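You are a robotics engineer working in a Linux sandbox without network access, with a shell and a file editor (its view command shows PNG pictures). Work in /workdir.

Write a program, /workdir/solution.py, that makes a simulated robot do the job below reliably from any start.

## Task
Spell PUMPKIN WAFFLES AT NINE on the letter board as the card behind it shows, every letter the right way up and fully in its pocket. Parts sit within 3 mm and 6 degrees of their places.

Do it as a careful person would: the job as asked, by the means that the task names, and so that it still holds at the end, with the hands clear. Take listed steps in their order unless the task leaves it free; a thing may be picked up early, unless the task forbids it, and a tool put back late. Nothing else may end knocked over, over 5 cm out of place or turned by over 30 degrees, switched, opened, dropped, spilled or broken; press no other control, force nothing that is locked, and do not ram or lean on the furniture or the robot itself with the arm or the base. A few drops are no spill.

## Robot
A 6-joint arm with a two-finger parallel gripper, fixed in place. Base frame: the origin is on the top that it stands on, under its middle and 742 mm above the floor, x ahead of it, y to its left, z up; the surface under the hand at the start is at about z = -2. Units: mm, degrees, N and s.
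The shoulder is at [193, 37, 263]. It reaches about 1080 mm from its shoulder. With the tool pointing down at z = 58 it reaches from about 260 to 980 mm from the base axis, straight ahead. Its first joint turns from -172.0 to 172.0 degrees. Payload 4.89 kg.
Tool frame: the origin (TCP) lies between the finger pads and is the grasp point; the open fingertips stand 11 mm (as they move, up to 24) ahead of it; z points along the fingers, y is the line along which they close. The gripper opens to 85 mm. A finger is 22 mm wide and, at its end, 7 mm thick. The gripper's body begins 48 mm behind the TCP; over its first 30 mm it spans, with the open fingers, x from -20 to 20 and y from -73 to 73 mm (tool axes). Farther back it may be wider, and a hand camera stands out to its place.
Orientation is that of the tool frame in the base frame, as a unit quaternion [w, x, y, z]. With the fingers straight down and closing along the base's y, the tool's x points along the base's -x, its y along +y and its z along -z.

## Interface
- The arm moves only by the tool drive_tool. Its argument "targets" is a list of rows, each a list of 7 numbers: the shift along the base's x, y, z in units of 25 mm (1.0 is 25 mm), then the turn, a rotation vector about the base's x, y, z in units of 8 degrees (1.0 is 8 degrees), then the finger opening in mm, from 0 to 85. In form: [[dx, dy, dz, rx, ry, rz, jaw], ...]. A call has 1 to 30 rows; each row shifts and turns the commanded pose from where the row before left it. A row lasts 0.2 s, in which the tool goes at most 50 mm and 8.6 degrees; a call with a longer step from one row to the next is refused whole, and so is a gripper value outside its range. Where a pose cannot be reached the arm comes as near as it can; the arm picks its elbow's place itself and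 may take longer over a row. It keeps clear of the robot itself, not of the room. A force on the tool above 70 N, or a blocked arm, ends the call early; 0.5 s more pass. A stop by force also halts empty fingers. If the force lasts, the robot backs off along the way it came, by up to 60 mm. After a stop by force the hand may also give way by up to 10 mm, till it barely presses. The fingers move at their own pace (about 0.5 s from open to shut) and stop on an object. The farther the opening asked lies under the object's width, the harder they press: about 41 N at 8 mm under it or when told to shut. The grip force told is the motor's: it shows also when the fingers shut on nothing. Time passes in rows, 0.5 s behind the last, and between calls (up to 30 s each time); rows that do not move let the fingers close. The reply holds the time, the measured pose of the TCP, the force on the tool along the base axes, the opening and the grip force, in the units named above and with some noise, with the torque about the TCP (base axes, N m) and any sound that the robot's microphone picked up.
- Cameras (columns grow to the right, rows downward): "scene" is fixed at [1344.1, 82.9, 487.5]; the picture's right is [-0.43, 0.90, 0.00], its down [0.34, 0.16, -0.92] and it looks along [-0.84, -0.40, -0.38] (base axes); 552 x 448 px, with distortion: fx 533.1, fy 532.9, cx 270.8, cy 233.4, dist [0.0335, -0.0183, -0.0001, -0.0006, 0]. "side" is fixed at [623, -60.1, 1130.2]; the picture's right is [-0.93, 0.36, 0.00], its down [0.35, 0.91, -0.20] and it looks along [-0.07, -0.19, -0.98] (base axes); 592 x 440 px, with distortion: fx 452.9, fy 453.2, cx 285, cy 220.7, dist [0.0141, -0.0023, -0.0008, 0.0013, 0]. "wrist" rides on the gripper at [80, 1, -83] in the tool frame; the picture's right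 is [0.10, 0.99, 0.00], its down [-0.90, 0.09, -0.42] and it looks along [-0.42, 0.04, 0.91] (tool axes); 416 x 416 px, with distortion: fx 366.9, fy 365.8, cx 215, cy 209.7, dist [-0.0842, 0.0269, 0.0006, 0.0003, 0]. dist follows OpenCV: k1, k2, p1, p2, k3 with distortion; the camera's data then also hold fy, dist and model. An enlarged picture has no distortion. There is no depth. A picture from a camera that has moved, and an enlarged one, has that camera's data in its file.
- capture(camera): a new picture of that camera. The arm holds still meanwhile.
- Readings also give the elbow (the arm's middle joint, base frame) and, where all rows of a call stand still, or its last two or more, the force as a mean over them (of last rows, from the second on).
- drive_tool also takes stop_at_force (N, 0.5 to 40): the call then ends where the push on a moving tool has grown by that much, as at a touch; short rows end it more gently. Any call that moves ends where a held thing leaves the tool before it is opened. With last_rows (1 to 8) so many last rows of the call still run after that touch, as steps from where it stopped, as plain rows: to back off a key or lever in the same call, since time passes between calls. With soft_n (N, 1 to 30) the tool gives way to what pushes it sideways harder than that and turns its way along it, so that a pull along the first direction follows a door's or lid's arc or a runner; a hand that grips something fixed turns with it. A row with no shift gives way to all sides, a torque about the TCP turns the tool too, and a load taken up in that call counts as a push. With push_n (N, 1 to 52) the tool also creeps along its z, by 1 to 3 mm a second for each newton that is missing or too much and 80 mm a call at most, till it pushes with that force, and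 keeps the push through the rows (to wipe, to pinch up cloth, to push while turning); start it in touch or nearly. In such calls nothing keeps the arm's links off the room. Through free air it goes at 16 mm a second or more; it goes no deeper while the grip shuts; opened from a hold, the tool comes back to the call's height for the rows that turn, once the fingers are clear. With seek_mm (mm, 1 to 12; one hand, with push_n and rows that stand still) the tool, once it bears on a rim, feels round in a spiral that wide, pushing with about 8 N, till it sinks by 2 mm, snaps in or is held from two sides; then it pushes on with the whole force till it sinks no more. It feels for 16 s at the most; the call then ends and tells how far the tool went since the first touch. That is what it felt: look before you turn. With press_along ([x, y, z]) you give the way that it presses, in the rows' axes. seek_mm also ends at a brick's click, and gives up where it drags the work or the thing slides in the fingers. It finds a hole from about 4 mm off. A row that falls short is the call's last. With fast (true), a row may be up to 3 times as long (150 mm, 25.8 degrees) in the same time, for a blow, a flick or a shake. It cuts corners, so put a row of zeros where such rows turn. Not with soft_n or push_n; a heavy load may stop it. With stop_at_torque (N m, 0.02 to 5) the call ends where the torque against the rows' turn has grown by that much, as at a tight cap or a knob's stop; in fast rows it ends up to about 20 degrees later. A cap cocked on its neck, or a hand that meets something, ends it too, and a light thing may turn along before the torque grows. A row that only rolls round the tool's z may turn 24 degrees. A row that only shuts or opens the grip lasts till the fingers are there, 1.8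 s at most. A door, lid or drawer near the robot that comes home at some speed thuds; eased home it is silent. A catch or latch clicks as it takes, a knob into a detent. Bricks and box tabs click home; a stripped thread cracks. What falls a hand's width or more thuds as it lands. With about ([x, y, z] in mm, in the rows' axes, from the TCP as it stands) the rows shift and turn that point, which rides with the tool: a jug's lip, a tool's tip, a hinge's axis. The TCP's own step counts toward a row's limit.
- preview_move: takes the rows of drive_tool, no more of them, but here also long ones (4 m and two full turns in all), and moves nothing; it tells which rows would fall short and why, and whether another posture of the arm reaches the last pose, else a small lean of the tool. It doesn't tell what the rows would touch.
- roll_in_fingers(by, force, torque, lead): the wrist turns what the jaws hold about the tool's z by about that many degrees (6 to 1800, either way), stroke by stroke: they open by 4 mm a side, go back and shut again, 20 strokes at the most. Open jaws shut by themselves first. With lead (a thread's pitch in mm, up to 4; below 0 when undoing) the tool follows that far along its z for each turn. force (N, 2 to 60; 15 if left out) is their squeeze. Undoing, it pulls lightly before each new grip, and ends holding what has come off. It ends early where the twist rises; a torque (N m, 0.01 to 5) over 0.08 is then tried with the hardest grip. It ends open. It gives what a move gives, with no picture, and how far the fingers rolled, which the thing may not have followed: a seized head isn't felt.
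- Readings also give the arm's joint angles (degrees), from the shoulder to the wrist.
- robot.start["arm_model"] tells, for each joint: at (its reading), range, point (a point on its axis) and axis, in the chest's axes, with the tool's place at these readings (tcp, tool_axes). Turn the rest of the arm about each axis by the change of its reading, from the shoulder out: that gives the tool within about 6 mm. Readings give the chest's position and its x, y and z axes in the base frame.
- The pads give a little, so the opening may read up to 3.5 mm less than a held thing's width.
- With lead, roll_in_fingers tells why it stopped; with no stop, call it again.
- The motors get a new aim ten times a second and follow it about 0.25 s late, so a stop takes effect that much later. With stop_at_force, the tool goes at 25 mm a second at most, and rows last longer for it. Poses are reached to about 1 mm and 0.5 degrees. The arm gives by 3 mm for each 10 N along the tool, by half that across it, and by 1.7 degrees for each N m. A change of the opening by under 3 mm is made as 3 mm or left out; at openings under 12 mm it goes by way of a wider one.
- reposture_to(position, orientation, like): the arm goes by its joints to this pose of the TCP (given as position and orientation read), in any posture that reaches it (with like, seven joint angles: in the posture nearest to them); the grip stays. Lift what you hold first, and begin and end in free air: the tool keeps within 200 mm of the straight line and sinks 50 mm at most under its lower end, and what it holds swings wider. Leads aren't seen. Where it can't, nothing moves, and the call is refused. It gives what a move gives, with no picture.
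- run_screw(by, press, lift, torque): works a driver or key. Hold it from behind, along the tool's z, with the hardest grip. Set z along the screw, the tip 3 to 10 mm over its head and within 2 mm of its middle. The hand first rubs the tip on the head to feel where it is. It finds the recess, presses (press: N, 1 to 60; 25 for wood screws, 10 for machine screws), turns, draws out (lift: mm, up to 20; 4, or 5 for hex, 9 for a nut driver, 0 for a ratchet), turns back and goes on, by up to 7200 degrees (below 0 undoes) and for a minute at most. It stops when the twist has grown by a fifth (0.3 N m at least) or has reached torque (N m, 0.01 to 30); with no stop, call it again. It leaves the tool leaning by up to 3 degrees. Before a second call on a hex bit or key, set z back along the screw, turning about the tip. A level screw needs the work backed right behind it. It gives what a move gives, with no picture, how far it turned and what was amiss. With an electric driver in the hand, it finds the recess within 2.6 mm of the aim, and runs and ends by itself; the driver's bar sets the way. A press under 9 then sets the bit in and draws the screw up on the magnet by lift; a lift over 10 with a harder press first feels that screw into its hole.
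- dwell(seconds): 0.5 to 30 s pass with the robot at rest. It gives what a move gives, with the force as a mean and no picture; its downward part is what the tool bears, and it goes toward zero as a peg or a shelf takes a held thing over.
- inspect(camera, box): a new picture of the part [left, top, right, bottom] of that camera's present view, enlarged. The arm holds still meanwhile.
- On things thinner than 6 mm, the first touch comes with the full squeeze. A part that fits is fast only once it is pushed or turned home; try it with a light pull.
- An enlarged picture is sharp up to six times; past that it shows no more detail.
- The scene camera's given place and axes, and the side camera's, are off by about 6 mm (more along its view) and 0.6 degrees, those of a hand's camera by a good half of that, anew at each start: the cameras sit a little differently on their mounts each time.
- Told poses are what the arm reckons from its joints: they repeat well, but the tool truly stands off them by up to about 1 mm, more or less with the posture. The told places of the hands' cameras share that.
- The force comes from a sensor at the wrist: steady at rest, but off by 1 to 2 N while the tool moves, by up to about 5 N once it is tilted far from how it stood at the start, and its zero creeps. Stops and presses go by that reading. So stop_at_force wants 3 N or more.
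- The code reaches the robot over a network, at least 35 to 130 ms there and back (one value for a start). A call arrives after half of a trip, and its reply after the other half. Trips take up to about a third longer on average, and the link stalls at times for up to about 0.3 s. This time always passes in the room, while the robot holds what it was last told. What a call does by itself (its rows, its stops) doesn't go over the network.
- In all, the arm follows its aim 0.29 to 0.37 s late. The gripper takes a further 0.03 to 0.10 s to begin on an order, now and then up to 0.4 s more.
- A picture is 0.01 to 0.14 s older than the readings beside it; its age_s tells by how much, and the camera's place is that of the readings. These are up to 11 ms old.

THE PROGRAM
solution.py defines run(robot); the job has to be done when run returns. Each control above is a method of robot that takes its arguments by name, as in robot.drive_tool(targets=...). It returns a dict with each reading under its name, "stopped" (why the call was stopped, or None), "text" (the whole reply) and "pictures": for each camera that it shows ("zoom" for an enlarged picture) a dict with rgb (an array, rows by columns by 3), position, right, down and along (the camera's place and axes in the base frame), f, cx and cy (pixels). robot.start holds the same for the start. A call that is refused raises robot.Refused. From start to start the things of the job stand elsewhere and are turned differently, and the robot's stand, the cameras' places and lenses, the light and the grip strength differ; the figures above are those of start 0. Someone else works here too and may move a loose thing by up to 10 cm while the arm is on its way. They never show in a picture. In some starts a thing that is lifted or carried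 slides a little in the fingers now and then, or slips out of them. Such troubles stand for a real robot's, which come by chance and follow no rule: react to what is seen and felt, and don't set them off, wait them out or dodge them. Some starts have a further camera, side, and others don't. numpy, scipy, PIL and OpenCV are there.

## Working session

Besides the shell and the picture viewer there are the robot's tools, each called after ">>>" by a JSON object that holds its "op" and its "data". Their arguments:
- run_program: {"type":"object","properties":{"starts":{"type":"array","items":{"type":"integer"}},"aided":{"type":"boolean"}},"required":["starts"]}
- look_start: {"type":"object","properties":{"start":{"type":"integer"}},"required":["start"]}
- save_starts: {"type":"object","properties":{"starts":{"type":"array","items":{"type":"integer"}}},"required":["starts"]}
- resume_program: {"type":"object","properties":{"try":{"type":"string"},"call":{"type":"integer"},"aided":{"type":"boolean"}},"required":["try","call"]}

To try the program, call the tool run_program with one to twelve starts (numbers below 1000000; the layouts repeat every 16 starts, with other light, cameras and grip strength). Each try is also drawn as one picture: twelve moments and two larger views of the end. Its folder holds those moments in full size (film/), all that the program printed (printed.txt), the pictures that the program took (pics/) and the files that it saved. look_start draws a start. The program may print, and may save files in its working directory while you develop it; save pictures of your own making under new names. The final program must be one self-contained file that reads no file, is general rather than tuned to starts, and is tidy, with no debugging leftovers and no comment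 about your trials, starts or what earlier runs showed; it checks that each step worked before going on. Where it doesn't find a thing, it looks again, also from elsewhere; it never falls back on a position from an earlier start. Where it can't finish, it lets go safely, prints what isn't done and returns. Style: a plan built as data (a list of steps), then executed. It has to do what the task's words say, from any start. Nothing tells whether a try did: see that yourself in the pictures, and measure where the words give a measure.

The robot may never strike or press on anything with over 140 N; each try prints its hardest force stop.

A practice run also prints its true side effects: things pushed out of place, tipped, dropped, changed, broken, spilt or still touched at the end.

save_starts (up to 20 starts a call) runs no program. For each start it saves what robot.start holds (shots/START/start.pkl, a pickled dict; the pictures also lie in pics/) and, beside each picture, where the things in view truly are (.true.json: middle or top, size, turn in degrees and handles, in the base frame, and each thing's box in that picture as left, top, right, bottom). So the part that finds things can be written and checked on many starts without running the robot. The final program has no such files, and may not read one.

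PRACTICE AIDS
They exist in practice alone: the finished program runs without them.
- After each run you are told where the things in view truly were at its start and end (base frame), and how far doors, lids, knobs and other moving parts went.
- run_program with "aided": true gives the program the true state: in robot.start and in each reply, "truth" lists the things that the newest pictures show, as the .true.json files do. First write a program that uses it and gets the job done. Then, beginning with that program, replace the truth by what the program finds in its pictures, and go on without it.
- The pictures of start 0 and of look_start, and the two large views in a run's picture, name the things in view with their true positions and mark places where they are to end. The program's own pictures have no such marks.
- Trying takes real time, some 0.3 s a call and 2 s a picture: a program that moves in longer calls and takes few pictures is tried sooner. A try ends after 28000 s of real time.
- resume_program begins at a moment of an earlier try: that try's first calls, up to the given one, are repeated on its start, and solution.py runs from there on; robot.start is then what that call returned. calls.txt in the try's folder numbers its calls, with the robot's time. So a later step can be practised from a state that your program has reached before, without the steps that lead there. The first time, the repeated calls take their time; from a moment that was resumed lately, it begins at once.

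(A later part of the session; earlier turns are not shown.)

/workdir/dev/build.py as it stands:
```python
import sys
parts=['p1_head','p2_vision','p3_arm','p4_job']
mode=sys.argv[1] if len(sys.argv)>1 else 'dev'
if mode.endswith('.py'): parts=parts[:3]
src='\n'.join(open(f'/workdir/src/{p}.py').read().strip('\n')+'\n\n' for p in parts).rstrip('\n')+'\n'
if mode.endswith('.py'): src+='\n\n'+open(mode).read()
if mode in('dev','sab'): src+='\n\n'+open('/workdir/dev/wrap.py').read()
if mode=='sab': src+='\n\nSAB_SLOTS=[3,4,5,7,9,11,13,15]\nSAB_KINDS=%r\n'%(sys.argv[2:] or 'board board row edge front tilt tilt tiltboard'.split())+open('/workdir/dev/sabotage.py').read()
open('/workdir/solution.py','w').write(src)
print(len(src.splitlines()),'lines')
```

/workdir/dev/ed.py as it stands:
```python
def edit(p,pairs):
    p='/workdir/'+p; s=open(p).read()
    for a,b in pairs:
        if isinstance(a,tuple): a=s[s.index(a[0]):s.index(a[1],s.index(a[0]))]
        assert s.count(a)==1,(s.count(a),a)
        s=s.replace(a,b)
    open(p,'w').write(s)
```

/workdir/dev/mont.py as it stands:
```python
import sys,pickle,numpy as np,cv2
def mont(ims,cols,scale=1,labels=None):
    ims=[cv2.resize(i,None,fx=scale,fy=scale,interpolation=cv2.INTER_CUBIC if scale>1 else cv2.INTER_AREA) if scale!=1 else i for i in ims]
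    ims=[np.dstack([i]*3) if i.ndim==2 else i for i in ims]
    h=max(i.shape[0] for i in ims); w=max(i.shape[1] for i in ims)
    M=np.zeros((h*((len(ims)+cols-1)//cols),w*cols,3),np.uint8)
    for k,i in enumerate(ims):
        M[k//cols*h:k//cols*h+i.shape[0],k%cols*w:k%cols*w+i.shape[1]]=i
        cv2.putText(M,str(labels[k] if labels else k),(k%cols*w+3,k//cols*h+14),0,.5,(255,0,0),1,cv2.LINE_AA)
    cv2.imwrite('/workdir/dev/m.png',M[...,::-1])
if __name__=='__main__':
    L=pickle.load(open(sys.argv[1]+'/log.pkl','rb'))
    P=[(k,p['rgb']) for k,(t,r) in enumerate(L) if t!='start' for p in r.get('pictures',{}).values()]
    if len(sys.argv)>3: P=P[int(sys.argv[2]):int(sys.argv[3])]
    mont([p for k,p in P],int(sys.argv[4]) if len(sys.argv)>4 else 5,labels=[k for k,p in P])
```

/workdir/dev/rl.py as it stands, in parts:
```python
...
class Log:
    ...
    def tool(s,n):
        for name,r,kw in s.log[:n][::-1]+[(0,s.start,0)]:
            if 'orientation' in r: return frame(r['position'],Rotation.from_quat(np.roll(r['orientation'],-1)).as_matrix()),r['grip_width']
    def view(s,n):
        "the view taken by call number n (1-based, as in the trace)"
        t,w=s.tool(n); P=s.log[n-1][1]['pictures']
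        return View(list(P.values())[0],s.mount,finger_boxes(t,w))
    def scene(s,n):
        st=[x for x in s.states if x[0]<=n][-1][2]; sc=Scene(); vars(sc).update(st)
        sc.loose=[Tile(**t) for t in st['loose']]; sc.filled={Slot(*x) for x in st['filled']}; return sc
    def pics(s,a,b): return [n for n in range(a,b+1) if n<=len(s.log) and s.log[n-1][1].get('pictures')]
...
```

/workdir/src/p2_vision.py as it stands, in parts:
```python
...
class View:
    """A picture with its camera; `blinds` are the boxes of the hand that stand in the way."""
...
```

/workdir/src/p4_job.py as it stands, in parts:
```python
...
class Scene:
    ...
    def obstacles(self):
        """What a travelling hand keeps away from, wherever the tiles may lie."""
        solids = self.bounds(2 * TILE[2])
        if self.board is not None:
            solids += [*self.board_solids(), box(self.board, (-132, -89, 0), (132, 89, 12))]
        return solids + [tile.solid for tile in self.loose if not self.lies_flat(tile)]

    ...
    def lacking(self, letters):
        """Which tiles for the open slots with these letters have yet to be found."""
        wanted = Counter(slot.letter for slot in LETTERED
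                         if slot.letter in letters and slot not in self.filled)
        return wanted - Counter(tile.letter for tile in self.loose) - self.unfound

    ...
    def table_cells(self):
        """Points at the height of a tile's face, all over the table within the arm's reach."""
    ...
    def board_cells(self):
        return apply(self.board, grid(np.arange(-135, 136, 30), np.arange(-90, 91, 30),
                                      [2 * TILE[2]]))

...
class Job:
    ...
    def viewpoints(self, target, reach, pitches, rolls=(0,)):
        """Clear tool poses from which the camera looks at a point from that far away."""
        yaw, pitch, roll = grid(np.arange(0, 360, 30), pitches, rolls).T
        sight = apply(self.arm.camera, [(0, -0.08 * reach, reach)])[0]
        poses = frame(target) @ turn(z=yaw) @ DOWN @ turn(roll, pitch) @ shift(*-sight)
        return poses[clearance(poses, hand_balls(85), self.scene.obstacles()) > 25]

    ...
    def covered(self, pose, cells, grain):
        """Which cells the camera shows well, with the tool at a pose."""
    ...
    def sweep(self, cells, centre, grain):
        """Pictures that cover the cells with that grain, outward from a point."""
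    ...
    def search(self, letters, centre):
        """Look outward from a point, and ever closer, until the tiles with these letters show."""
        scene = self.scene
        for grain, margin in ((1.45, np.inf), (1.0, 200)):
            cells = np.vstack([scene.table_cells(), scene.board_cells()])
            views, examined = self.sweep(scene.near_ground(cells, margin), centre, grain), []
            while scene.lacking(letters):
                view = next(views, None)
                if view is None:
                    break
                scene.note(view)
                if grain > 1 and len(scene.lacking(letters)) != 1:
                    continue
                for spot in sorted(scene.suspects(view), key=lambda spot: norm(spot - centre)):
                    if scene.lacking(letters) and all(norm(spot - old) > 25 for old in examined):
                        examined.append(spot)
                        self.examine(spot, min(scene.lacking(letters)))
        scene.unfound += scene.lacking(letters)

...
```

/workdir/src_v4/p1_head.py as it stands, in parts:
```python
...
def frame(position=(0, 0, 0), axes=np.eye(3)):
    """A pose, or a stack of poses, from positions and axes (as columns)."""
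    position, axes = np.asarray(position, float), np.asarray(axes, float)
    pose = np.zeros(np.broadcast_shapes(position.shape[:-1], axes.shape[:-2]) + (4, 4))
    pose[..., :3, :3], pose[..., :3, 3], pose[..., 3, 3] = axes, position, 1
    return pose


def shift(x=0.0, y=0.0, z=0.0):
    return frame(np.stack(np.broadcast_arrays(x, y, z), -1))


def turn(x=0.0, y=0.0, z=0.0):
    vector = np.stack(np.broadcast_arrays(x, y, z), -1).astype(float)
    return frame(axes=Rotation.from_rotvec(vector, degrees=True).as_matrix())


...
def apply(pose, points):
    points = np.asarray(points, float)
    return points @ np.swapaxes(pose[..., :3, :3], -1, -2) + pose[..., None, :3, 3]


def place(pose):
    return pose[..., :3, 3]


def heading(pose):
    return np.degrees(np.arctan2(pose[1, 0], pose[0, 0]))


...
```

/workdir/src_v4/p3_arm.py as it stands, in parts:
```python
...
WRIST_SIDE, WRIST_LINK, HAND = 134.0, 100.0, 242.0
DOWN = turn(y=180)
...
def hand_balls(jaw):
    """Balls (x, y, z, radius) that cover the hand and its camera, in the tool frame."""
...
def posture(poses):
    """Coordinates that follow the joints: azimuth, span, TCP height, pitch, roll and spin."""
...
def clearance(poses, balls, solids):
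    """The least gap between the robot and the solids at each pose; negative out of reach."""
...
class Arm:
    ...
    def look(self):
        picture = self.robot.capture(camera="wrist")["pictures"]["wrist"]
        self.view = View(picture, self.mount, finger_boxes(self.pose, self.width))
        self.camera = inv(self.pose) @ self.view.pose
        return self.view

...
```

View /workdir/dev/m.png

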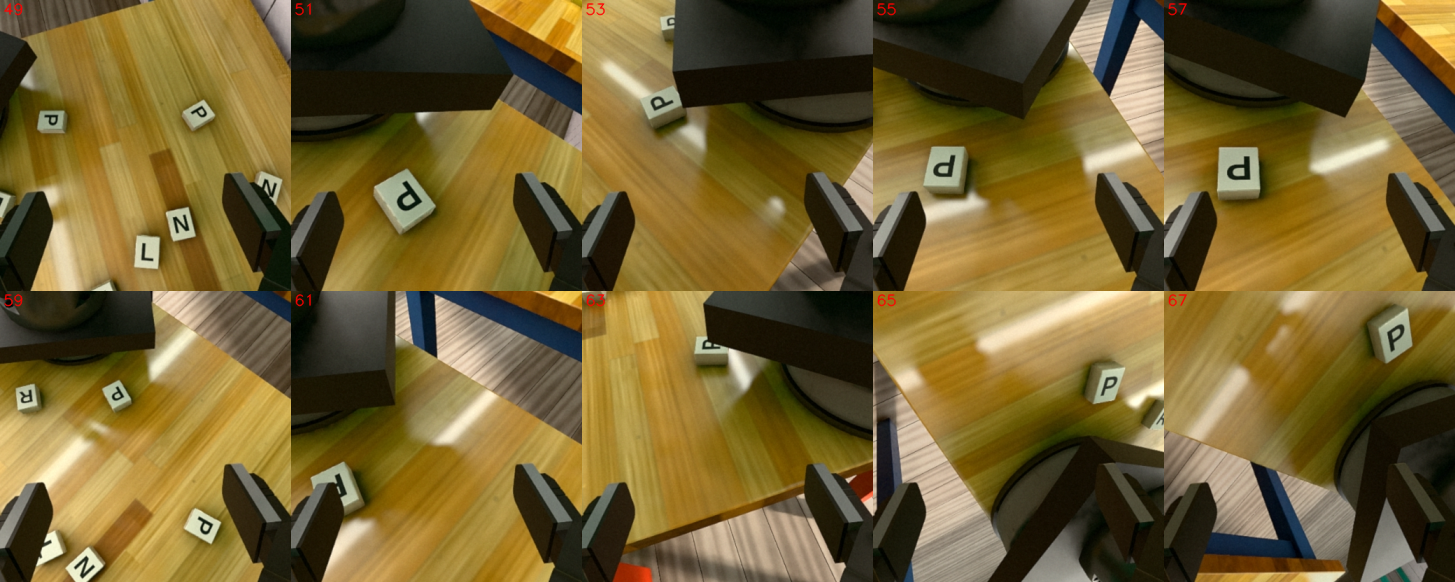

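```bash
cd /workdir && cat > dev/t36.py <<'E'
from rl import *
import rl
class Stub:
    Refused=RuntimeError
    def __init__(s,L,n):
        t,w=L.tool(n); s.pose=t; s.calls=0; s.rows=0
        m=L.pics(27,n)[-1]; s.pic=dict(L.log[m-1][1]['pictures'].get('wrist') or L.log[m-2][1]['pictures']['wrist'])
        s.cam=inv(L.tool(m)[0])@View(s.pic).told; s.start=s.reply()
    def reply(s): return dict(position=place(s.pose),orientation=np.roll(Rotation.from_matrix(s.pose[:3,:3]).as_quat(),1),grip_width=85.,stopped=None)
    def drive_tool(s,targets,**k):
        for r in targets: s.pose=frame(place(s.pose)+25*np.array(r[:3]),(turn(*8*np.array(r[3:6]))@s.pose)[:3,:3])
        s.rows+=len(targets); return s.reply()
    def capture(s,camera):
        c=s.pose@s.cam; s.calls+=1
        return dict(pictures=dict(wrist=dict(s.pic,rgb=np.full((416,416,3),90,np.uint8),position=place(c),right=c[:3,0],down=c[:3,1],along=c[:3,2])))
ww=rl.winding_way; stat=[]
def w2(*a):
    t=time.time(); r=ww(*a); stat.append((r is not None,round(time.time()-t))); return r
rl.winding_way=w2
for run in sys.argv[1:]:
    L=Log(run); n=[x[0] for x in L.states if x[1].startswith('put E in row 3')][0]
    R=Stub(L,n); J=Job(R); J.arm.mount=L.mount; J.arm.look(); J.scene=L.scene(n); J.scene.loose=[]; J.hub=frame(place(J.scene.board))@DOWN
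    cells=np.vstack([J.scene.table_cells(),J.scene.board_cells()]); seen=np.zeros(len(cells),bool); stat.clear(); t=time.time()
    for v in J.sweep(cells,np.array([127,118,22.]),1.45):
        seen|=J.covered(J.arm.pose,cells,1.45)
        if time.time()-t>200: break
    print(run,'views',R.calls,'rows',R.rows,'seen %.2f'%seen.mean(),'cpu',round(time.time()-t),stat,flush=True)
E
cd dev && (timeout 560 python3 t36.py 24_601 > /tmp/a.txt 2>&1 & timeout 560 python3 t36.py 24_465 24_499 24_516 > /tmp/b.txt 2>&1; wait; cat /tmp/a.txt /tmp/b.txt | cut -c1-400)
```

```text
24_601 views 12 rows 247 seen 0.65 cpu 228 [(False, 3), (False, 3), (False, 3), (False, 3), (False, 3), (False, 3), (False, 5), (False, 4), (False, 4), (False, 4), (False, 4), (False, 4), (False, 4), (False, 4), (False, 4), (False, 4), (False, 4), (False, 5), (False, 4), (False, 5), (False, 5), (False, 5), (False, 4), (False, 4), (False, 5), (False, 4), (False, 5), (False, 4), (False, 4), (False, 
24_465 views 20 rows 233 seen 0.99 cpu 1 []
24_499 views 19 rows 257 seen 0.99 cpu 26 [(False, 4), (False, 4), (False, 4), (False, 5), (False, 4), (False, 4)]
24_516 views 20 rows 242 seen 0.99 cpu 1 []
```

```bash
cd /workdir/dev && sed -e 's/stat.append((r is not None,round(time.time()-t)))/print(r is not None,posture(np.array(a[:2])).round().ravel(),flush=True)/' t36.py > t37.py && timeout 400 python3 t37.py 24_601 | cut -c1-140 | awk 'NR%3==1'
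```

```text
False [ 94. 439. 251.   4. -45.  84. 159. 352. 282.  25.   4.  -8.]
False [  94.  439.  251.    4.  -45.   84.  164.  337.  244.   11.  -11. -135.]
False [-90. 400. 282.  22. -12.  28. 132. 245. 244.  11.  10. 139.]
False [-90. 400. 282.  22. -12.  28. 149. 345. 244.  13.   7. 152.]
False [-90. 400. 282.  22. -12.  28. 142. 286. 282.  25.  -3.   7.]
False [-90. 400. 282.  22. -12.  28. 140. 285. 244.  14.   5. 161.]
False [-77. 653. 282.  24.  -7.  15. 136. 244. 244.  11.  11. 135.]
False [-77. 653. 282.  24.  -7.  15. 157. 348. 282.  25.   3.  -7.]
False [-77. 653. 282.  24.  -7.  15. 136. 285. 244.  11.  11. 135.]
False [-77. 653. 282.  24.  -7.  15. 145. 251. 282.  15.  20. -53.]
False [-77. 653. 282.  24.  -7.  15. 137. 289. 244.  10.  11. 134.]
False [-77. 653. 282.  24.  -7.  15. 156. 336. 244.  12.   9. 145.]
False [-98. 388. 252.  21. -41.  60. 138. 294. 244.  10.  11. 133.]
False [-98. 388. 252.  21. -41.  60. 154. 330. 273.   0.   0. 116.]
False [-98. 388. 252.  21. -41.  60. 117. 225. 244.   8.  13. 123.]
False [-98. 388. 252.  21. -41.  60. 142. 340. 282.  16.  19. -49.]
False [-98. 388. 252.  21. -41.  60. 150. 303. 273.   0.   0.  90.]
False [-98. 388. 252.  21. -41.  60. 137. 285. 282.   6.  24. -76.]
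24_601 views 12 rows 247 seen 0.65 cpu 237 []
```

```bash
cd /workdir/dev && cat > t38.py <<'E'
from rl import *
import glob
for d in sorted(glob.glob('/workdir/runs/02[034]_*')):
    run=d.split('/')[-1].replace('start','')
    try: L=Log(run)
    except Exception as e: continue
    sc=L.scene(len(L.log)); P=np.array([frame(r['position'],Rotation.from_quat(np.roll(r['orientation'],-1)).as_matrix()) for _,r,_ in L.log if 'orientation' in r])
    po=posture(P); W=apply(inv(sc.wall),place(P@shift(z=-HAND))); T=apply(inv(sc.wall),place(P)); b=apply(inv(sc.wall),[place(sc.board),(0,0,0)])
    print(run,'wallhead %.0f'%heading(sc.wall),'base',(b[1,:2]-(b[0,0],0)).round(),'az %.0f..%.0f'%(po[:,0].min(),po[:,0].max()),'wrist x %.0f..%.0f y %.0f'%(W[:,0].min()-b[0,0],W[:,0].max()-b[0,0],W[:,1].min()),'tcp y %.0f'%T[:,1].min(),'basex %.0f'%place(P@shift(z=-HAND))[:,0].min())
E
timeout 550 python3 t38.py
```

```text
020_12 wallhead -50 base [-545. -661.] az -95..14 wrist x -436..384 y -813 tcp y -702 basex 165
020_21 wallhead -42 base [-474. -667.] az -99..30 wrist x -463..431 y -845 tcp y -720 basex 152
020_33 wallhead -45 base [-465. -710.] az -84..28 wrist x -425..467 y -807 tcp y -693 basex 220
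020_40 wallhead -47 base [-546. -662.] az -84..17 wrist x -461..406 y -905 tcp y -690 basex 243
023_262 wallhead -43 base [-545. -745.] az -67..24 wrist x -432..370 y -841 tcp y -685 basex 315
023_296 wallhead -47 base [-545. -665.] az -69..14 wrist x -461..407 y -662 tcp y -662 basex 301
023_313 wallhead -47 base [-548. -590.] az -89..7 wrist x -417..383 y -882 tcp y -812 basex 202
023_330 wallhead -47 base [-390. -742.] az -67..94 wrist x -754..541 y -735 tcp y -810 basex -102
023_347 wallhead -51 base [-524. -709.] az -75..36 wrist x -602..415 y -682 tcp y -682 basex 217
023_364 wallhead -50 base [-548. -655.] az -71..7 wrist x -438..386 y -647 tcp y -645 basex 324
023_381 wallhead -41 base [-459. -711.] az -58..29 wrist x -392..449 y -703 tcp y -694 basex 343
023_398 wallhead -45 base [-524. -635.] az -70..20 wrist x -482..413 y -633 tcp y -657 basex 280
023_415 wallhead -47 base [-446. -677.] az -74..29 wrist x -466..451 y -701 tcp y -701 basex 254
023_422 wallhead -43 base [-544. -744.] az -59..24 wrist x -433..372 y -787 tcp y -811 basex 301
023_435 wallhead -173 base [ 558. -748.] az -100..-16 wrist x -344..504 y -771 tcp y -812 basex 112
023_452 wallhead -83 base [-472. -735.] az -99..-21 wrist x -440..408 y -718 tcp y -648 basex 96
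024_364 wallhead -50 base [-547. -657.] az -71..60 wrist x -777..384 y -647 tcp y -646 basex 154
024_465 wallhead -45 base [-465. -711.] az -59..51 wrist x -621..464 y -645 tcp y -666 basex 302
024_482 wallhead -39 base [-488. -657.] az -61..34 wrist x -481..442 y -676 tcp y -704 basex 243
024_499 wallhead -173 base [ 559. -746.] az -100..-15 wrist x -343..504 y -722 tcp y -722 basex 112
024_516 wallhead -83 base [-469. -737.] az -99..-20 wrist x -439..408 y -718 tcp y -647 basex 95
024_533 wallhead -43 base [-473. -668.] az -77..40 wrist x -510..423 y -687 tcp y -719 basex 257
024_550 wallhead -44 base [-540. -748.] az -59..45 wrist x -619..371 y -733 tcp y -680 basex 345
024_567 wallhead -47 base [-521. -661.] az -99..36 wrist x -552..417 y -743 tcp y -780 basex 153
024_584 wallhead -47 base [-544. -669.] az -69..14 wrist x -461..407 y -649 tcp y -648 basex 300
024_601 wallhead -47 base [-548. -590.] az -99..126 wrist x -1046..383 y -763 tcp y -791 basex -356
024_618 wallhead -47 base [-390. -739.] az -65..48 wrist x -506..542 y -773 tcp y -703 basex 146
024_635 wallhead -50 base [-528. -706.] az -84..7 wrist x -437..415 y -842 tcp y -813 basex 243
```

```bash
cd /workdir/dev && python3 - <<'E'
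from ed import edit
edit('src/p4_job.py', [
('''        """Clear tool poses from which the camera looks at a point from that far away."""''',
 '''        """Clear tool poses ahead of the robot that show the camera a point from that far away."""'''),
('''        return poses[clearance(poses, hand_balls(85), self.scene.obstacles()) > 25]''',
 '''        ahead = place(poses @ shift(z=-HAND))[:, 0] > 0
        return poses[ahead & (clearance(poses, hand_balls(85), self.scene.obstacles()) > 25)]'''),
("if grain > 1 and len(scene.lacking(letters)) != 1:","if grain > 1 and len(letters) > 1:"),
])
E
(timeout 560 python3 t36.py 24_601 24_618 23_330 24_364 > /tmp/a.txt 2>&1 & timeout 560 python3 t36.py 24_465 24_499 24_516 24_550 > /tmp/b.txt 2>&1; wait; cat /tmp/a.txt /tmp/b.txt | cut -c1-200)
```

```text
24_601 views 21 rows 329 seen 0.96 cpu 1 [(True, 0)]
24_618 views 22 rows 290 seen 0.99 cpu 1 []
23_330 views 22 rows 275 seen 0.99 cpu 1 []
24_364 views 18 rows 198 seen 0.99 cpu 1 []
24_465 views 18 rows 226 seen 0.98 cpu 1 [(True, 0)]
24_499 views 14 rows 149 seen 0.96 cpu 1 []
24_516 views 21 rows 279 seen 0.99 cpu 1 []
24_550 views 18 rows 254 seen 0.98 cpu 1 []
```

```bash
cd /workdir && python3 dev/build.py final && awk 'length>100' solution.py | wc -l && python3 -m py_compile solution.py && grep -n "open(\|dbg\|pickle\|truth\|print(" solution.py; python3 -m pyflakes solution.py 2>&1 | head -3
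```

```text
1785 lines
0
1768:            print(f"Setback in '{step.name}': {setback}")
1785:    print("Not done: " + "; ".join(step.name for step in undone) if undone else "Done.")
python3.13: No module named pyflakes
```

>>> {"op": "run_program", "data": {"starts": [652,669,686,703,704,721,738,755,772,789,806,825]}}

```text
start 652: the program ran to its end; ended at 612 s after 345 calls; force stops 0; side effects: none; picture: runs/025_start652/film.png
truly, at the start (base frame, mm): letter p tile middle [496.0, 112.0, 3.0], turned -66.0 degrees; letter u tile middle [775.0, -224.0, 3.0], turned -59.0 degrees; letter m tile middle [719.0, -418.0, 3.0], turned 166.0 degrees; letter p tile middle [385.0, -325.0, 3.0], turned -131.0 degrees; letter k tile middle [443.0, 175.0, 3.0], turned -146.0 degrees; letter i tile middle [397.0, 82.0, 3.0], turned 84.0 degrees; letter n tile middle [755.0, -684.0, 3.0], turned 151.0 degrees; letter w tile middle [626.0, -454.0, 3.0], turned -42.0 degrees; letter a tile middle [370.0, 170.0, 3.0], turned -79.0 degrees; letter f tile middle [438.0, -499.0, 3.0], turned -176.0 degrees; letter f tile middle [338.0, 46.0, 3.0], turned -57.0 degrees; letter l tile middle [358.0, -147.0, 3.0], turned -112.0 degrees; letter e tile middle [862.0, -425.0, 3.0], turned 34.0 degrees; letter s tile middle [926.0, -432.0, 3.0], turned 27.0 degrees; letter a tile middle [334.0, -262.0, 3.0], turned 28.0 degrees; letter t tile middle [291.0, 102.0, 3.0], turned 148.0 degrees
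truly, at the end (base frame, mm): letter p tile middle [613.0, -242.0, 60.0], turned -82.0 degrees; letter u tile middle [603.0, -167.0, 60.0], turned -82.0 degrees; letter m tile middle [608.0, -204.0, 60.0], turned -82.0 degrees; letter p tile middle [598.0, -129.0, 61.0], turned -82.0 degrees; letter k tile middle [618.0, -279.0, 60.0], turned -82.0 degrees; letter i tile middle [623.0, -316.0, 61.0], turned -82.0 degrees; letter n tile middle [493.0, -334.0, 33.0], turned -82.0 degrees; letter w tile middle [532.0, -137.0, 47.0], turned -82.0 degrees; letter a tile middle [538.0, -175.0, 47.0], turned -82.0 degrees; letter f tile middle [543.0, -212.0, 47.0], turned -82.0 degrees; letter f tile middle [548.0, -250.0, 47.0], turned -82.0 degrees; letter l tile middle [553.0, -288.0, 47.0], turned -82.0 degrees; letter e tile middle [498.0, -372.0, 33.0], turned -82.0 degrees; letter s tile middle [563.0, -363.0, 47.0], turned -82.0 degrees; letter a tile middle [468.0, -146.0, 33.0], turned -82.0 degrees; letter t tile middle [473.0, -184.0, 33.0], turned -82.0 degrees
Setback in 'put A in row 2, pocket 2': the fingers did not get hold of its tile
Done.

start 669: the program ran to its end; ended at 798 s after 433 calls; force stops 0; side effects: none; picture: runs/025_start669/film.png
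truly, at the start (base frame, mm): letter p tile middle [527.0, -313.0, 6.0], turned 156.0 degrees; letter u tile middle [421.0, 275.0, 6.0], turned 146.0 degrees; letter m tile middle [685.0, -296.0, 6.0], turned -29.0 degrees; letter p tile middle [912.0, -397.0, 6.0], turned -108.0 degrees; letter k tile middle [361.0, -196.0, 6.0], turned -146.0 degrees; letter i tile middle [613.0, -346.0, 6.0], turned 87.0 degrees; letter n tile middle [707.0, -387.0, 6.0], turned 159.0 degrees; letter w tile middle [414.0, 135.0, 6.0], turned 98.0 degrees; letter a tile middle [370.0, 321.0, 6.0], turned -163.0 degrees; letter f tile middle [474.0, 166.0, 6.0], turned 89.0 degrees; letter f tile middle [832.0, -114.0, 6.0], turned 144.0 degrees; letter l tile middle [270.0, 132.0, 6.0], turned 178.0 degrees; letter e tile middle [848.0, -236.0, 6.0], turned 65.0 degrees; letter s tile middle [612.0, -508.0, 6.0], turned 129.0 degrees; letter a tile middle [913.0, -260.0, 6.0], turned -154.0 degrees; letter t tile middle [341.0, 75.0, 6.0], turned -122.0 degrees
truly, at the end (base frame, mm): letter p tile middle [502.0, 49.0, 64.0], turned -41.0 degrees; letter u tile middle [530.0, 24.0, 64.0], turned -42.0 degrees; letter m tile middle [558.0, -1.0, 64.0], turned -41.0 degrees; letter p tile middle [587.0, -26.0, 64.0], turned -41.0 degrees; letter k tile middle [615.0, -52.0, 64.0], turned -41.0 degrees; letter i tile middle [644.0, -77.0, 64.0], turned -41.0 degrees; letter n tile middle [500.0, -125.0, 36.0], turned -41.0 degrees; letter w tile middle [459.0, 0.0, 50.0], turned -41.0 degrees; letter a tile middle [415.0, -49.0, 36.0], turned -42.0 degrees; letter f tile middle [543.0, -75.0, 50.0], turned -41.0 degrees; letter f tile middle [515.0, -50.0, 50.0], turned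 -41.0 degrees; letter l tile middle [573.0, -101.0, 50.0], turned -41.0 degrees; letter e tile middle [600.0, -126.0, 50.0], turned -41.0 degrees; letter s tile middle [629.0, -151.0, 50.0], turned -42.0 degrees; letter a tile middle [487.0, -26.0, 50.0], turned -41.0 degrees; letter t tile middle [443.0, -74.0, 36.0], turned -41.0 degrees
Setback in 'put P in row 1, pocket 1': the fingers did not get hold of its tile
Setback in 'put P in row 1, pocket 1': the P slipped out of the fingers
Done.

start 686: the program ran to its end; ended at 657 s after 366 calls; force stops 0; side effects: none; picture: runs/025_start686/film.png
truly, at the start (base frame, mm): letter p tile middle [504.0, 135.0, 5.0], turned 3.0 degrees; letter u tile middle [974.0, -375.0, 5.0], turned 33.0 degrees; letter m tile middle [869.0, -422.0, 5.0], turned 45.0 degrees; letter p tile middle [761.0, -616.0, 5.0], turned 104.0 degrees; letter k tile middle [660.0, -78.0, 5.0], turned -86.0 degrees; letter i tile middle [415.0, 220.0, 5.0], turned 6.0 degrees; letter n tile middle [572.0, -443.0, 5.0], turned 85.0 degrees; letter w tile middle [966.0, -477.0, 5.0], turned -149.0 degrees; letter a tile middle [363.0, 33.0, 5.0], turned -74.0 degrees; letter f tile middle [650.0, -363.0, 5.0], turned 124.0 degrees; letter f tile middle [826.0, -247.0, 5.0], turned 117.0 degrees; letter l tile middle [475.0, -457.0, 5.0], turned 133.0 degrees; letter e tile middle [559.0, 175.0, 5.0], turned -141.0 degrees; letter s tile middle [280.0, 223.0, 5.0], turned -54.0 degrees; letter a tile middle [253.0, 74.0, 5.0], turned -172.0 degrees; letter t tile middle [400.0, -49.0, 5.0], turned -82.0 degrees
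truly, at the end (base frame, mm): letter p tile middle [504.0, -74.0, 62.0], turned -45.0 degrees; letter u tile middle [532.0, -100.0, 62.0], turned -45.0 degrees; letter m tile middle [558.0, -127.0, 62.0], turned -45.0 degrees; letter p tile middle [586.0, -153.0, 62.0], turned -44.0 degrees; letter k tile middle [613.0, -180.0, 63.0], turned -45.0 degrees; letter i tile middle [520.0, -274.0, 35.0], turned -45.0 degrees; letter n tile middle [548.0, -300.0, 35.0], turned -45.0 degrees; letter w tile middle [458.0, -120.0, 49.0], turned -45.0 degrees; letter a tile middle [486.0, -146.0, 49.0], turned -45.0 degrees; letter f tile middle [540.0, -200.0, 49.0], turned -45.0 degrees; letter f tile middle [513.0, -173.0, 49.0], turned -45.0 degrees; letter l tile middle [567.0, -227.0, 49.0], turned -44.0 degrees; letter e tile middle [575.0, -327.0, 35.0], turned -45.0 degrees; letter s tile middle [621.0, -280.0, 49.0], turned -45.0 degrees; letter a tile middle [412.0, -167.0, 35.0], turned -45.0 degrees; letter t tile middle [439.0, -194.0, 35.0], turned -45.0 degrees
Done.

start 703: the program ran to its end; ended at 583 s after 350 calls; force stops 1, the hardest at 70 N; side effects: none; picture: runs/025_start703/film.png
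truly, at the start (base frame, mm): letter p tile middle [366.0, 313.0, 0.0], turned 137.0 degrees; letter u tile middle [476.0, 146.0, 0.0], turned -145.0 degrees; letter m tile middle [362.0, 46.0, 0.0], turned 126.0 degrees; letter p tile middle [516.0, 255.0, 0.0], turned 141.0 degrees; letter k tile middle [924.0, -247.0, 0.0], turned -91.0 degrees; letter i tile middle [288.0, -77.0, 0.0], turned 33.0 degrees; letter n tile middle [289.0, 181.0, 0.0], turned 93.0 degrees; letter w tile middle [559.0, 93.0, 0.0], turned 93.0 degrees; letter a tile middle [954.0, -325.0, 0.0], turned 176.0 degrees; letter f tile middle [514.0, -593.0, 0.0], turned 38.0 degrees; letter f tile middle [740.0, -538.0, 0.0], turned 1.0 degrees; letter l tile middle [304.0, -201.0, 0.0], turned -92.0 degrees; letter e tile middle [668.0, -328.0, 0.0], turned -74.0 degrees; letter s tile middle [255.0, 260.0, 0.0], turned 8.0 degrees; letter a tile middle [813.0, -375.0, 0.0], turned 39.0 degrees; letter t tile middle [388.0, -245.0, 0.0], turned 38.0 degrees
truly, at the end (base frame, mm): letter p tile middle [554.0, -98.0, 57.0], turned -48.0 degrees; letter u tile middle [503.0, -41.0, 57.0], turned -48.0 degrees; letter m tile middle [529.0, -69.0, 57.0], turned -48.0 degrees; letter p tile middle [478.0, -13.0, 57.0], turned -48.0 degrees; letter k tile middle [580.0, -126.0, 57.0], turned -48.0 degrees; letter i tile middle [483.0, -214.0, 30.0], turned -48.0 degrees; letter n tile middle [457.0, -185.0, 30.0], turned -48.0 degrees; letter w tile middle [429.0, -57.0, 43.0], turned -48.0 degrees; letter a tile middle [380.0, -101.0, 30.0], turned -47.0 degrees; letter f tile middle [506.0, -141.0, 43.0], turned -48.0 degrees; letter f tile middle [480.0, -113.0, 43.0], turned -48.0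 degrees; letter l tile middle [531.0, -170.0, 43.0], turned -48.0 degrees; letter e tile middle [557.0, -198.0, 43.0], turned -48.0 degrees; letter s tile middle [582.0, -225.0, 43.0], turned -48.0 degrees; letter a tile middle [454.0, -85.0, 43.0], turned -48.0 degrees; letter t tile middle [406.0, -129.0, 30.0], turned -48.0 degrees
Done.

start 704: the program ran to its end; ended at 641 s after 380 calls; force stops 0; side effects: none; picture: runs/025_start704/film.png
truly, at the start (base frame, mm): letter p tile middle [810.0, -227.0, 7.0], turned 83.0 degrees; letter u tile middle [348.0, -514.0, 7.0], turned -58.0 degrees; letter m tile middle [354.0, -78.0, 7.0], turned -111.0 degrees; letter p tile middle [264.0, -178.0, 7.0], turned 111.0 degrees; letter k tile middle [462.0, -201.0, 7.0], turned -170.0 degrees; letter i tile middle [421.0, -530.0, 7.0], turned -57.0 degrees; letter n tile middle [107.0, -436.0, 7.0], turned 53.0 degrees; letter w tile middle [182.0, -231.0, 7.0], turned 16.0 degrees; letter a tile middle [779.0, -362.0, 7.0], turned -67.0 degrees; letter f tile middle [719.0, -547.0, 7.0], turned -171.0 degrees; letter f tile middle [234.0, -380.0, 7.0], turned -5.0 degrees; letter l tile middle [675.0, -634.0, 7.0], turned -34.0 degrees; letter e tile middle [308.0, -323.0, 7.0], turned 73.0 degrees; letter s tile middle [116.0, -557.0, 7.0], turned -169.0 degrees; letter a tile middle [726.0, -453.0, 7.0], turned -82.0 degrees; letter t tile middle [170.0, -158.0, 7.0], turned -10.0 degrees
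truly, at the end (base frame, mm): letter p tile middle [600.0, -456.0, 64.0], turned 170.0 degrees; letter u tile middle [563.0, -449.0, 64.0], turned 170.0 degrees; letter m tile middle [525.0, -443.0, 64.0], turned 170.0 degrees; letter p tile middle [487.0, -436.0, 64.0], turned 170.0 degrees; letter k tile middle [450.0, -429.0, 64.0], turned 170.0 degrees; letter i tile middle [413.0, -423.0, 64.0], turned 170.0 degrees; letter n tile middle [435.0, -294.0, 36.0], turned 170.0 degrees; letter w tile middle [611.0, -391.0, 50.0], turned 170.0 degrees; letter a tile middle [623.0, -326.0, 36.0], turned 170.0 degrees; letter f tile middle [536.0, -378.0, 50.0], turned 170.0 degrees; letter f tile middle [499.0, -372.0, 50.0], turned 170.0 degrees; letter l tile middle [462.0, -365.0, 50.0], turned 170.0 degrees; letter e tile middle [398.0, -288.0, 36.0], turned 170.0 degrees; letter s tile middle [387.0, -352.0, 50.0], turned 170.0 degrees; letter a tile middle [574.0, -384.0, 50.0], turned 170.0 degrees; letter t tile middle [585.0, -320.0, 36.0], turned 170.0 degrees
Done.

start 721: the program ran to its end; ended at 711 s after 422 calls; force stops 0; side effects: none; picture: runs/025_start721/film.png
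truly, at the start (base frame, mm): letter p tile middle [784.0, -220.0, 2.0], turned -138.0 degrees; letter u tile middle [276.0, -63.0, 2.0], turned 24.0 degrees; letter m tile middle [870.0, -143.0, 2.0], turned -105.0 degrees; letter p tile middle [730.0, -522.0, 2.0], turned -81.0 degrees; letter k tile middle [786.0, -309.0, 2.0], turned -2.0 degrees; letter i tile middle [414.0, 182.0, 2.0], turned 41.0 degrees; letter n tile middle [566.0, 115.0, 2.0], turned -40.0 degrees; letter w tile middle [605.0, -429.0, 2.0], turned -164.0 degrees; letter a tile middle [493.0, -354.0, 2.0], turned 26.0 degrees; letter f tile middle [381.0, 66.0, 2.0], turned -60.0 degrees; letter f tile middle [950.0, -174.0, 2.0], turned 174.0 degrees; letter l tile middle [365.0, 301.0, 2.0], turned -20.0 degrees; letter e tile middle [850.0, -259.0, 2.0], turned -131.0 degrees; letter s tile middle [318.0, 227.0, 2.0], turned -35.0 degrees; letter a tile middle [336.0, 135.0, 2.0], turned -120.0 degrees; letter t tile middle [620.0, -508.0, 2.0], turned 51.0 degrees
truly, at the end (base frame, mm): letter p tile middle [600.0, -64.0, 60.0], turned -47.0 degrees; letter u tile middle [548.0, -9.0, 60.0], turned -47.0 degrees; letter m tile middle [573.0, -36.0, 60.0], turned -47.0 degrees; letter p tile middle [521.0, 19.0, 60.0], turned -47.0 degrees; letter k tile middle [625.0, -91.0, 60.0], turned -47.0 degrees; letter i tile middle [530.0, -181.0, 32.0], turned -47.0 degrees; letter n tile middle [556.0, -209.0, 32.0], turned -47.0 degrees; letter w tile middle [474.0, -26.0, 46.0], turned -47.0 degrees; letter a tile middle [500.0, -53.0, 46.0], turned -47.0 degrees; letter f tile middle [526.0, -81.0, 46.0], turned -47.0 degrees; letter f tile middle [553.0, -109.0, 46.0], turned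 -47.0 degrees; letter l tile middle [579.0, -137.0, 46.0], turned -47.0 degrees; letter e tile middle [605.0, -164.0, 46.0], turned -47.0 degrees; letter s tile middle [630.0, -192.0, 46.0], turned -47.0 degrees; letter a tile middle [426.0, -71.0, 32.0], turned -47.0 degrees; letter t tile middle [452.0, -98.0, 32.0], turned -47.0 degrees
Setback in 'put W in row 2, pocket 1': the W slipped out of the fingers
Setback in 'put N in row 3, pocket 4': the N slipped out of the fingers
Done.

start 738: the program ran to its end; ended at 695 s after 406 calls; force stops 0; side effects: none; picture: runs/025_start738/film.png
truly, at the start (base frame, mm): letter p tile middle [700.0, -398.0, 4.0], turned 10.0 degrees; letter u tile middle [529.0, 221.0, 4.0], turned 116.0 degrees; letter m tile middle [1004.0, -177.0, 4.0], turned -19.0 degrees; letter p tile middle [725.0, -219.0, 4.0], turned 79.0 degrees; letter k tile middle [350.0, 93.0, 4.0], turned 32.0 degrees; letter i tile middle [470.0, 212.0, 4.0], turned 14.0 degrees; letter n tile middle [223.0, 102.0, 4.0], turned -132.0 degrees; letter w tile middle [467.0, 131.0, 4.0], turned -112.0 degrees; letter a tile middle [348.0, -34.0, 4.0], turned -136.0 degrees; letter f tile middle [922.0, -245.0, 4.0], turned -77.0 degrees; letter f tile middle [643.0, -291.0, 4.0], turned -36.0 degrees; letter l tile middle [789.0, -234.0, 4.0], turned 39.0 degrees; letter e tile middle [939.0, -389.0, 4.0], turned 154.0 degrees; letter s tile middle [345.0, 168.0, 4.0], turned 27.0 degrees; letter a tile middle [546.0, 144.0, 4.0], turned -112.0 degrees; letter t tile middle [244.0, 285.0, 4.0], turned 51.0 degrees
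truly, at the end (base frame, mm): letter p tile middle [498.0, 17.0, 62.0], turned -40.0 degrees; letter u tile middle [528.0, -8.0, 62.0], turned -40.0 degrees; letter m tile middle [556.0, -33.0, 62.0], turned -39.0 degrees; letter p tile middle [586.0, -57.0, 62.0], turned -40.0 degrees; letter k tile middle [615.0, -81.0, 62.0], turned -39.0 degrees; letter i tile middle [531.0, -182.0, 34.0], turned -40.0 degrees; letter n tile middle [560.0, -206.0, 34.0], turned -39.0 degrees; letter w tile middle [456.0, -34.0, 48.0], turned -39.0 degrees; letter a tile middle [485.0, -59.0, 48.0], turned -40.0 degrees; letter f tile middle [544.0, -107.0, 48.0], turned -40.0 degrees; letter f tile middle [514.0, -83.0, 48.0], turned -40.0 degrees; letter l tile middle [573.0, -132.0, 48.0], turned -39.0 degrees; letter e tile middle [589.0, -230.0, 34.0], turned -40.0 degrees; letter s tile middle [631.0, -180.0, 48.0], turned -40.0 degrees; letter a tile middle [414.0, -85.0, 34.0], turned -40.0 degrees; letter t tile middle [443.0, -109.0, 34.0], turned -39.0 degrees
Done.

start 755: the program ran to its end; ended at 681 s after 387 calls; force stops 0; side effects: none; picture: runs/025_start755/film.png
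truly, at the start (base frame, mm): letter p tile middle [102.0, -441.0, 1.0], turned 104.0 degrees; letter u tile middle [393.0, -292.0, 1.0], turned -67.0 degrees; letter m tile middle [209.0, -241.0, 1.0], turned 16.0 degrees; letter p tile middle [940.0, -286.0, 1.0], turned 94.0 degrees; letter k tile middle [723.0, -52.0, 1.0], turned 153.0 degrees; letter i tile middle [343.0, -542.0, 1.0], turned -135.0 degrees; letter n tile middle [379.0, 20.0, 1.0], turned 122.0 degrees; letter w tile middle [637.0, -90.0, 1.0], turned -109.0 degrees; letter a tile middle [537.0, -76.0, 1.0], turned 37.0 degrees; letter f tile middle [183.0, -389.0, 1.0], turned -65.0 degrees; letter f tile middle [1069.0, -265.0, 1.0], turned 22.0 degrees; letter l tile middle [841.0, -501.0, 1.0], turned 35.0 degrees; letter e tile middle [612.0, -486.0, 1.0], turned -92.0 degrees; letter s tile middle [734.0, -423.0, 1.0], turned -111.0 degrees; letter a tile middle [347.0, -81.0, 1.0], turned 37.0 degrees; letter t tile middle [529.0, -458.0, 1.0], turned 3.0 degrees
truly, at the end (base frame, mm): letter p tile middle [717.0, -328.0, 59.0], turned -173.0 degrees; letter u tile middle [680.0, -332.0, 59.0], turned -173.0 degrees; letter m tile middle [642.0, -337.0, 59.0], turned -173.0 degrees; letter p tile middle [604.0, -341.0, 59.0], turned -173.0 degrees; letter k tile middle [565.0, -346.0, 59.0], turned -173.0 degrees; letter i tile middle [528.0, -350.0, 59.0], turned -173.0 degrees; letter n tile middle [588.0, -211.0, 31.0], turned -173.0 degrees; letter w tile middle [709.0, -263.0, 45.0], turned -173.0 degrees; letter a tile middle [672.0, -267.0, 45.0], turned -173.0 degrees; letter f tile middle [634.0, -272.0, 45.0], turned -173.0 degrees; letter f tile middle [596.0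, -276.0, 45.0], turned -173.0 degrees; letter l tile middle [558.0, -281.0, 45.0], turned -173.0 degrees; letter e tile middle [476.0, -224.0, 31.0], turned -173.0 degrees; letter s tile middle [482.0, -289.0, 45.0], turned -173.0 degrees; letter a tile middle [702.0, -198.0, 31.0], turned -173.0 degrees; letter t tile middle [664.0, -202.0, 31.0], turned -173.0 degrees
Done.

start 772: the program ran to its end; ended at 736 s after 413 calls; force stops 0; side effects: none; picture: runs/025_start772/film.png
truly, at the start (base frame, mm): letter p tile middle [508.0, -45.0, 2.0], turned 84.0 degrees; letter u tile middle [626.0, -646.0, 2.0], turned -69.0 degrees; letter m tile middle [540.0, -674.0, 2.0], turned 71.0 degrees; letter p tile middle [458.0, -784.0, 2.0], turned 96.0 degrees; letter k tile middle [409.0, -134.0, 2.0], turned -17.0 degrees; letter i tile middle [389.0, 14.0, 2.0], turned 160.0 degrees; letter n tile middle [291.0, -647.0, 2.0], turned 33.0 degrees; letter w tile middle [487.0, -615.0, 2.0], turned -48.0 degrees; letter a tile middle [225.0, -834.0, 2.0], turned 80.0 degrees; letter f tile middle [460.0, -946.0, 2.0], turned 121.0 degrees; letter f tile middle [214.0, -197.0, 2.0], turned -109.0 degrees; letter l tile middle [166.0, -634.0, 2.0], turned 164.0 degrees; letter e tile middle [586.0, -476.0, 2.0], turned -27.0 degrees; letter s tile middle [171.0, -305.0, 2.0], turned -74.0 degrees; letter a tile middle [502.0, -168.0, 2.0], turned 147.0 degrees; letter t tile middle [290.0, -837.0, 2.0], turned 101.0 degrees
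truly, at the end (base frame, mm): letter p tile middle [461.0, -411.0, 59.0], turned -77.0 degrees; letter u tile middle [443.0, -338.0, 59.0], turned -77.0 degrees; letter m tile middle [452.0, -375.0, 59.0], turned -77.0 degrees; letter p tile middle [435.0, -301.0, 59.0], turned -77.0 degrees; letter k tile middle [470.0, -448.0, 59.0], turned -77.0 degrees; letter i tile middle [479.0, -486.0, 59.0], turned -77.0 degrees; letter n tile middle [351.0, -516.0, 32.0], turned -77.0 degrees; letter w tile middle [371.0, -316.0, 45.0], turned -77.0 degrees; letter a tile middle [380.0, -353.0, 45.0], turned -77.0 degrees; letter f tile middle [388.0, -389.0, 45.0], turned -77.0 degrees; letter f tile middle [397.0, -426.0, 45.0], turned -77.0 degrees; letter l tile middle [406.0, -464.0, 45.0], turned -77.0 degrees; letter e tile middle [415.0, -500.0, 45.0], turned -77.0 degrees; letter s tile middle [424.0, -537.0, 46.0], turned -77.0 degrees; letter a tile middle [307.0, -331.0, 32.0], turned -77.0 degrees; letter t tile middle [316.0, -368.0, 32.0], turned -77.0 degrees
Setback in 'put N in row 3, pocket 4': the fingers did not get hold of its tile
Done.

start 789: the program ran to its end; ended at 598 s after 365 calls; force stops 0; side effects: none; picture: runs/025_start789/film.png
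truly, at the start (base frame, mm): letter p tile middle [262.0, 269.0, 2.0], turned -16.0 degrees; letter u tile middle [780.0, -262.0, 2.0], turned -110.0 degrees; letter m tile middle [755.0, -185.0, 2.0], turned -121.0 degrees; letter p tile middle [581.0, -355.0, 2.0], turned -82.0 degrees; letter k tile middle [376.0, 104.0, 2.0], turned 107.0 degrees; letter i tile middle [971.0, -142.0, 2.0], turned 35.0 degrees; letter n tile middle [338.0, 35.0, 2.0], turned 92.0 degrees; letter w tile middle [631.0, 11.0, 2.0], turned -100.0 degrees; letter a tile middle [486.0, -292.0, 2.0], turned -41.0 degrees; letter f tile middle [509.0, 244.0, 2.0], turned -136.0 degrees; letter f tile middle [180.0, -112.0, 2.0], turned 136.0 degrees; letter l tile middle [877.0, -197.0, 2.0], turned 23.0 degrees; letter e tile middle [783.0, -108.0, 2.0], turned 24.0 degrees; letter s tile middle [413.0, -345.0, 2.0], turned -103.0 degrees; letter a tile middle [717.0, -47.0, 2.0], turned -91.0 degrees; letter t tile middle [406.0, -237.0, 2.0], turned 56.0 degrees
truly, at the end (base frame, mm): letter p tile middle [477.0, -4.0, 60.0], turned -37.0 degrees; letter u tile middle [508.0, -27.0, 60.0], turned -37.0 degrees; letter m tile middle [537.0, -50.0, 60.0], turned -38.0 degrees; letter p tile middle [568.0, -74.0, 60.0], turned -38.0 degrees; letter k tile middle [598.0, -97.0, 60.0], turned -38.0 degrees; letter i tile middle [517.0, -200.0, 32.0], turned -38.0 degrees; letter n tile middle [548.0, -224.0, 32.0], turned -38.0 degrees; letter w tile middle [437.0, -56.0, 46.0], turned -38.0 degrees; letter a tile middle [467.0, -79.0, 46.0], turned -38.0 degrees; letter f tile middle [497.0, -102.0, 46.0], turned -38.0 degrees; letter f tile middle [527.0, -125.0, 46.0],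 turned -38.0 degrees; letter l tile middle [557.0, -149.0, 46.0], turned -38.0 degrees; letter e tile middle [587.0, -172.0, 46.0], turned -38.0 degrees; letter s tile middle [618.0, -195.0, 46.0], turned -38.0 degrees; letter a tile middle [397.0, -108.0, 32.0], turned -38.0 degrees; letter t tile middle [427.0, -131.0, 32.0], turned -38.0 degrees
Setback in 'put F in row 2, pocket 4': the F slipped out of the fingers
Done.

start 806: the program ran to its end; ended at 628 s after 362 calls; force stops 0; side effects: none; picture: runs/025_start806/film.png
truly, at the start (base frame, mm): letter p tile middle [504.0, 170.0, 1.0], turned 52.0 degrees; letter u tile middle [510.0, -353.0, 1.0], turned 62.0 degrees; letter m tile middle [1017.0, -307.0, 1.0], turned -165.0 degrees; letter p tile middle [465.0, 329.0, 1.0], turned 89.0 degrees; letter k tile middle [697.0, -570.0, 1.0], turned 19.0 degrees; letter i tile middle [864.0, -416.0, 1.0], turned -148.0 degrees; letter n tile middle [712.0, -488.0, 1.0], turned -138.0 degrees; letter w tile middle [444.0, 98.0, 1.0], turned -9.0 degrees; letter a tile middle [919.0, -78.0, 1.0], turned 37.0 degrees; letter f tile middle [613.0, -334.0, 1.0], turned -17.0 degrees; letter f tile middle [503.0, 46.0, 1.0], turned 161.0 degrees; letter l tile middle [568.0, 219.0, 1.0], turned 78.0 degrees; letter e tile middle [422.0, -298.0, 1.0], turned 103.0 degrees; letter s tile middle [437.0, 196.0, 1.0], turned 62.0 degrees; letter a tile middle [662.0, 108.0, 1.0], turned -110.0 degrees; letter t tile middle [701.0, -340.0, 1.0], turned -174.0 degrees
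truly, at the end (base frame, mm): letter p tile middle [619.0, -62.0, 59.0], turned 8.0 degrees; letter u tile middle [544.0, -73.0, 59.0], turned 9.0 degrees; letter m tile middle [581.0, -67.0, 59.0], turned 8.0 degrees; letter p tile middle [506.0, -78.0, 59.0], turned 8.0 degrees; letter k tile middle [656.0, -56.0, 59.0], turned 8.0 degrees; letter i tile middle [694.0, -51.0, 59.0], turned 8.0 degrees; letter n tile middle [637.0, -191.0, 31.0], turned 8.0 degrees; letter w tile middle [515.0, -143.0, 45.0], turned 9.0 degrees; letter a tile middle [553.0, -138.0, 45.0], turned 8.0 degrees; letter f tile middle [590.0, -132.0, 45.0], turned 8.0 degrees; letter f tile middle [629.0, -127.0, 45.0], turned 8.0 degrees; letter l tile middle [666.0, -121.0, 45.0], turned 8.0 degrees; letter e tile middle [704.0, -116.0, 45.0], turned 9.0 degrees; letter s tile middle [741.0, -110.0, 45.0], turned 9.0 degrees; letter a tile middle [526.0, -208.0, 31.0], turned 9.0 degrees; letter t tile middle [562.0, -203.0, 31.0], turned 8.0 degrees
Done.

start 825: the program ran to its end; ended at 687 s after 402 calls; force stops 0; side effects: none; picture: runs/025_start825/film.png
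truly, at the start (base frame, mm): letter p tile middle [392.0, 172.0, 0.0], turned -34.0 degrees; letter u tile middle [787.0, -467.0, 0.0], turned -170.0 degrees; letter m tile middle [822.0, -322.0, 0.0], turned -86.0 degrees; letter p tile middle [185.0, 67.0, 0.0], turned -66.0 degrees; letter k tile middle [340.0, -338.0, 0.0], turned -33.0 degrees; letter i tile middle [463.0, -621.0, 0.0], turned 7.0 degrees; letter n tile middle [542.0, -567.0, 0.0], turned -59.0 degrees; letter w tile middle [684.0, -624.0, 0.0], turned 21.0 degrees; letter a tile middle [776.0, -372.0, 0.0], turned 138.0 degrees; letter f tile middle [263.0, -273.0, 0.0], turned -153.0 degrees; letter f tile middle [690.0, -393.0, 0.0], turned -168.0 degrees; letter l tile middle [402.0, -44.0, 0.0], turned 20.0 degrees; letter e tile middle [892.0, -587.0, 0.0], turned -178.0 degrees; letter s tile middle [557.0, -87.0, 0.0], turned 113.0 degrees; letter a tile middle [912.0, -423.0, 0.0], turned 38.0 degrees; letter t tile middle [698.0, -239.0, 0.0], turned -142.0 degrees
truly, at the end (base frame, mm): letter p tile middle [484.0, -142.0, 58.0], turned -47.0 degrees; letter u tile middle [510.0, -170.0, 57.0], turned -47.0 degrees; letter m tile middle [536.0, -198.0, 57.0], turned -47.0 degrees; letter p tile middle [561.0, -225.0, 57.0], turned -47.0 degrees; letter k tile middle [587.0, -253.0, 57.0], turned -47.0 degrees; letter i tile middle [613.0, -281.0, 57.0], turned -47.0 degrees; letter n tile middle [639.0, -309.0, 57.0], turned -47.0 degrees; letter w tile middle [436.0, -187.0, 44.0], turned -47.0 degrees; letter a tile middle [388.0, -232.0, 30.0], turned -47.0 degrees; letter f tile middle [487.0, -243.0, 43.0], turned -47.0 degrees; letter f tile middle [513.0, -270.0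, 43.0], turned -47.0 degrees; letter l tile middle [539.0, -298.0, 43.0], turned -47.0 degrees; letter e tile middle [543.0, -398.0, 30.0], turned -47.0 degrees; letter s tile middle [591.0, -354.0, 43.0], turned -47.0 degrees; letter a tile middle [461.0, -215.0, 43.0], turned -47.0 degrees; letter t tile middle [414.0, -259.0, 30.0], turned -47.0 degrees
Done.
```

```bash
cd /workdir && ls runs/025_start703 runs/025_start703/film | tr '\n' ' '; grep -n -i "force\b.*70\|stopped.*force\|above" runs/025_start703/calls.txt | head -5 | cut -c1-300; sed -n 40,62p runs/025_start703/calls.txt | cut -c1-200
```

```text
runs/025_start703: calls.txt film film.png pics printed.txt solution.py  runs/025_start703/film: 00_0s.png 01_24s.png 02_53s.png 03_84s.png 04_113s.png 05_142s.png 06_194s.png 07_243s.png 08_308s.png 09_379s.png 10_475s.png 11_583s.png 40 76.6 s drive_tool
41 76.6 s capture
42 80.2 s drive_tool
43 80.2 s capture
44 84.0 s drive_tool
45 84.1 s capture
46 87.3 s drive_tool
47 87.4 s capture
48 94.2 s drive_tool
49 94.2 s capture
50 96.0 s drive_tool
51 97.7 s drive_tool
52 99.1 s drive_tool
53 101.0 s drive_tool
54 106.9 s drive_tool
55 106.9 s capture
56 108.3 s drive_tool
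57 110.0 s drive_tool
58 112.2 s drive_tool
59 113.5 s drive_tool
60 115.3 s drive_tool
61 115.4 s capture
62 119.5 s drive_tool
```

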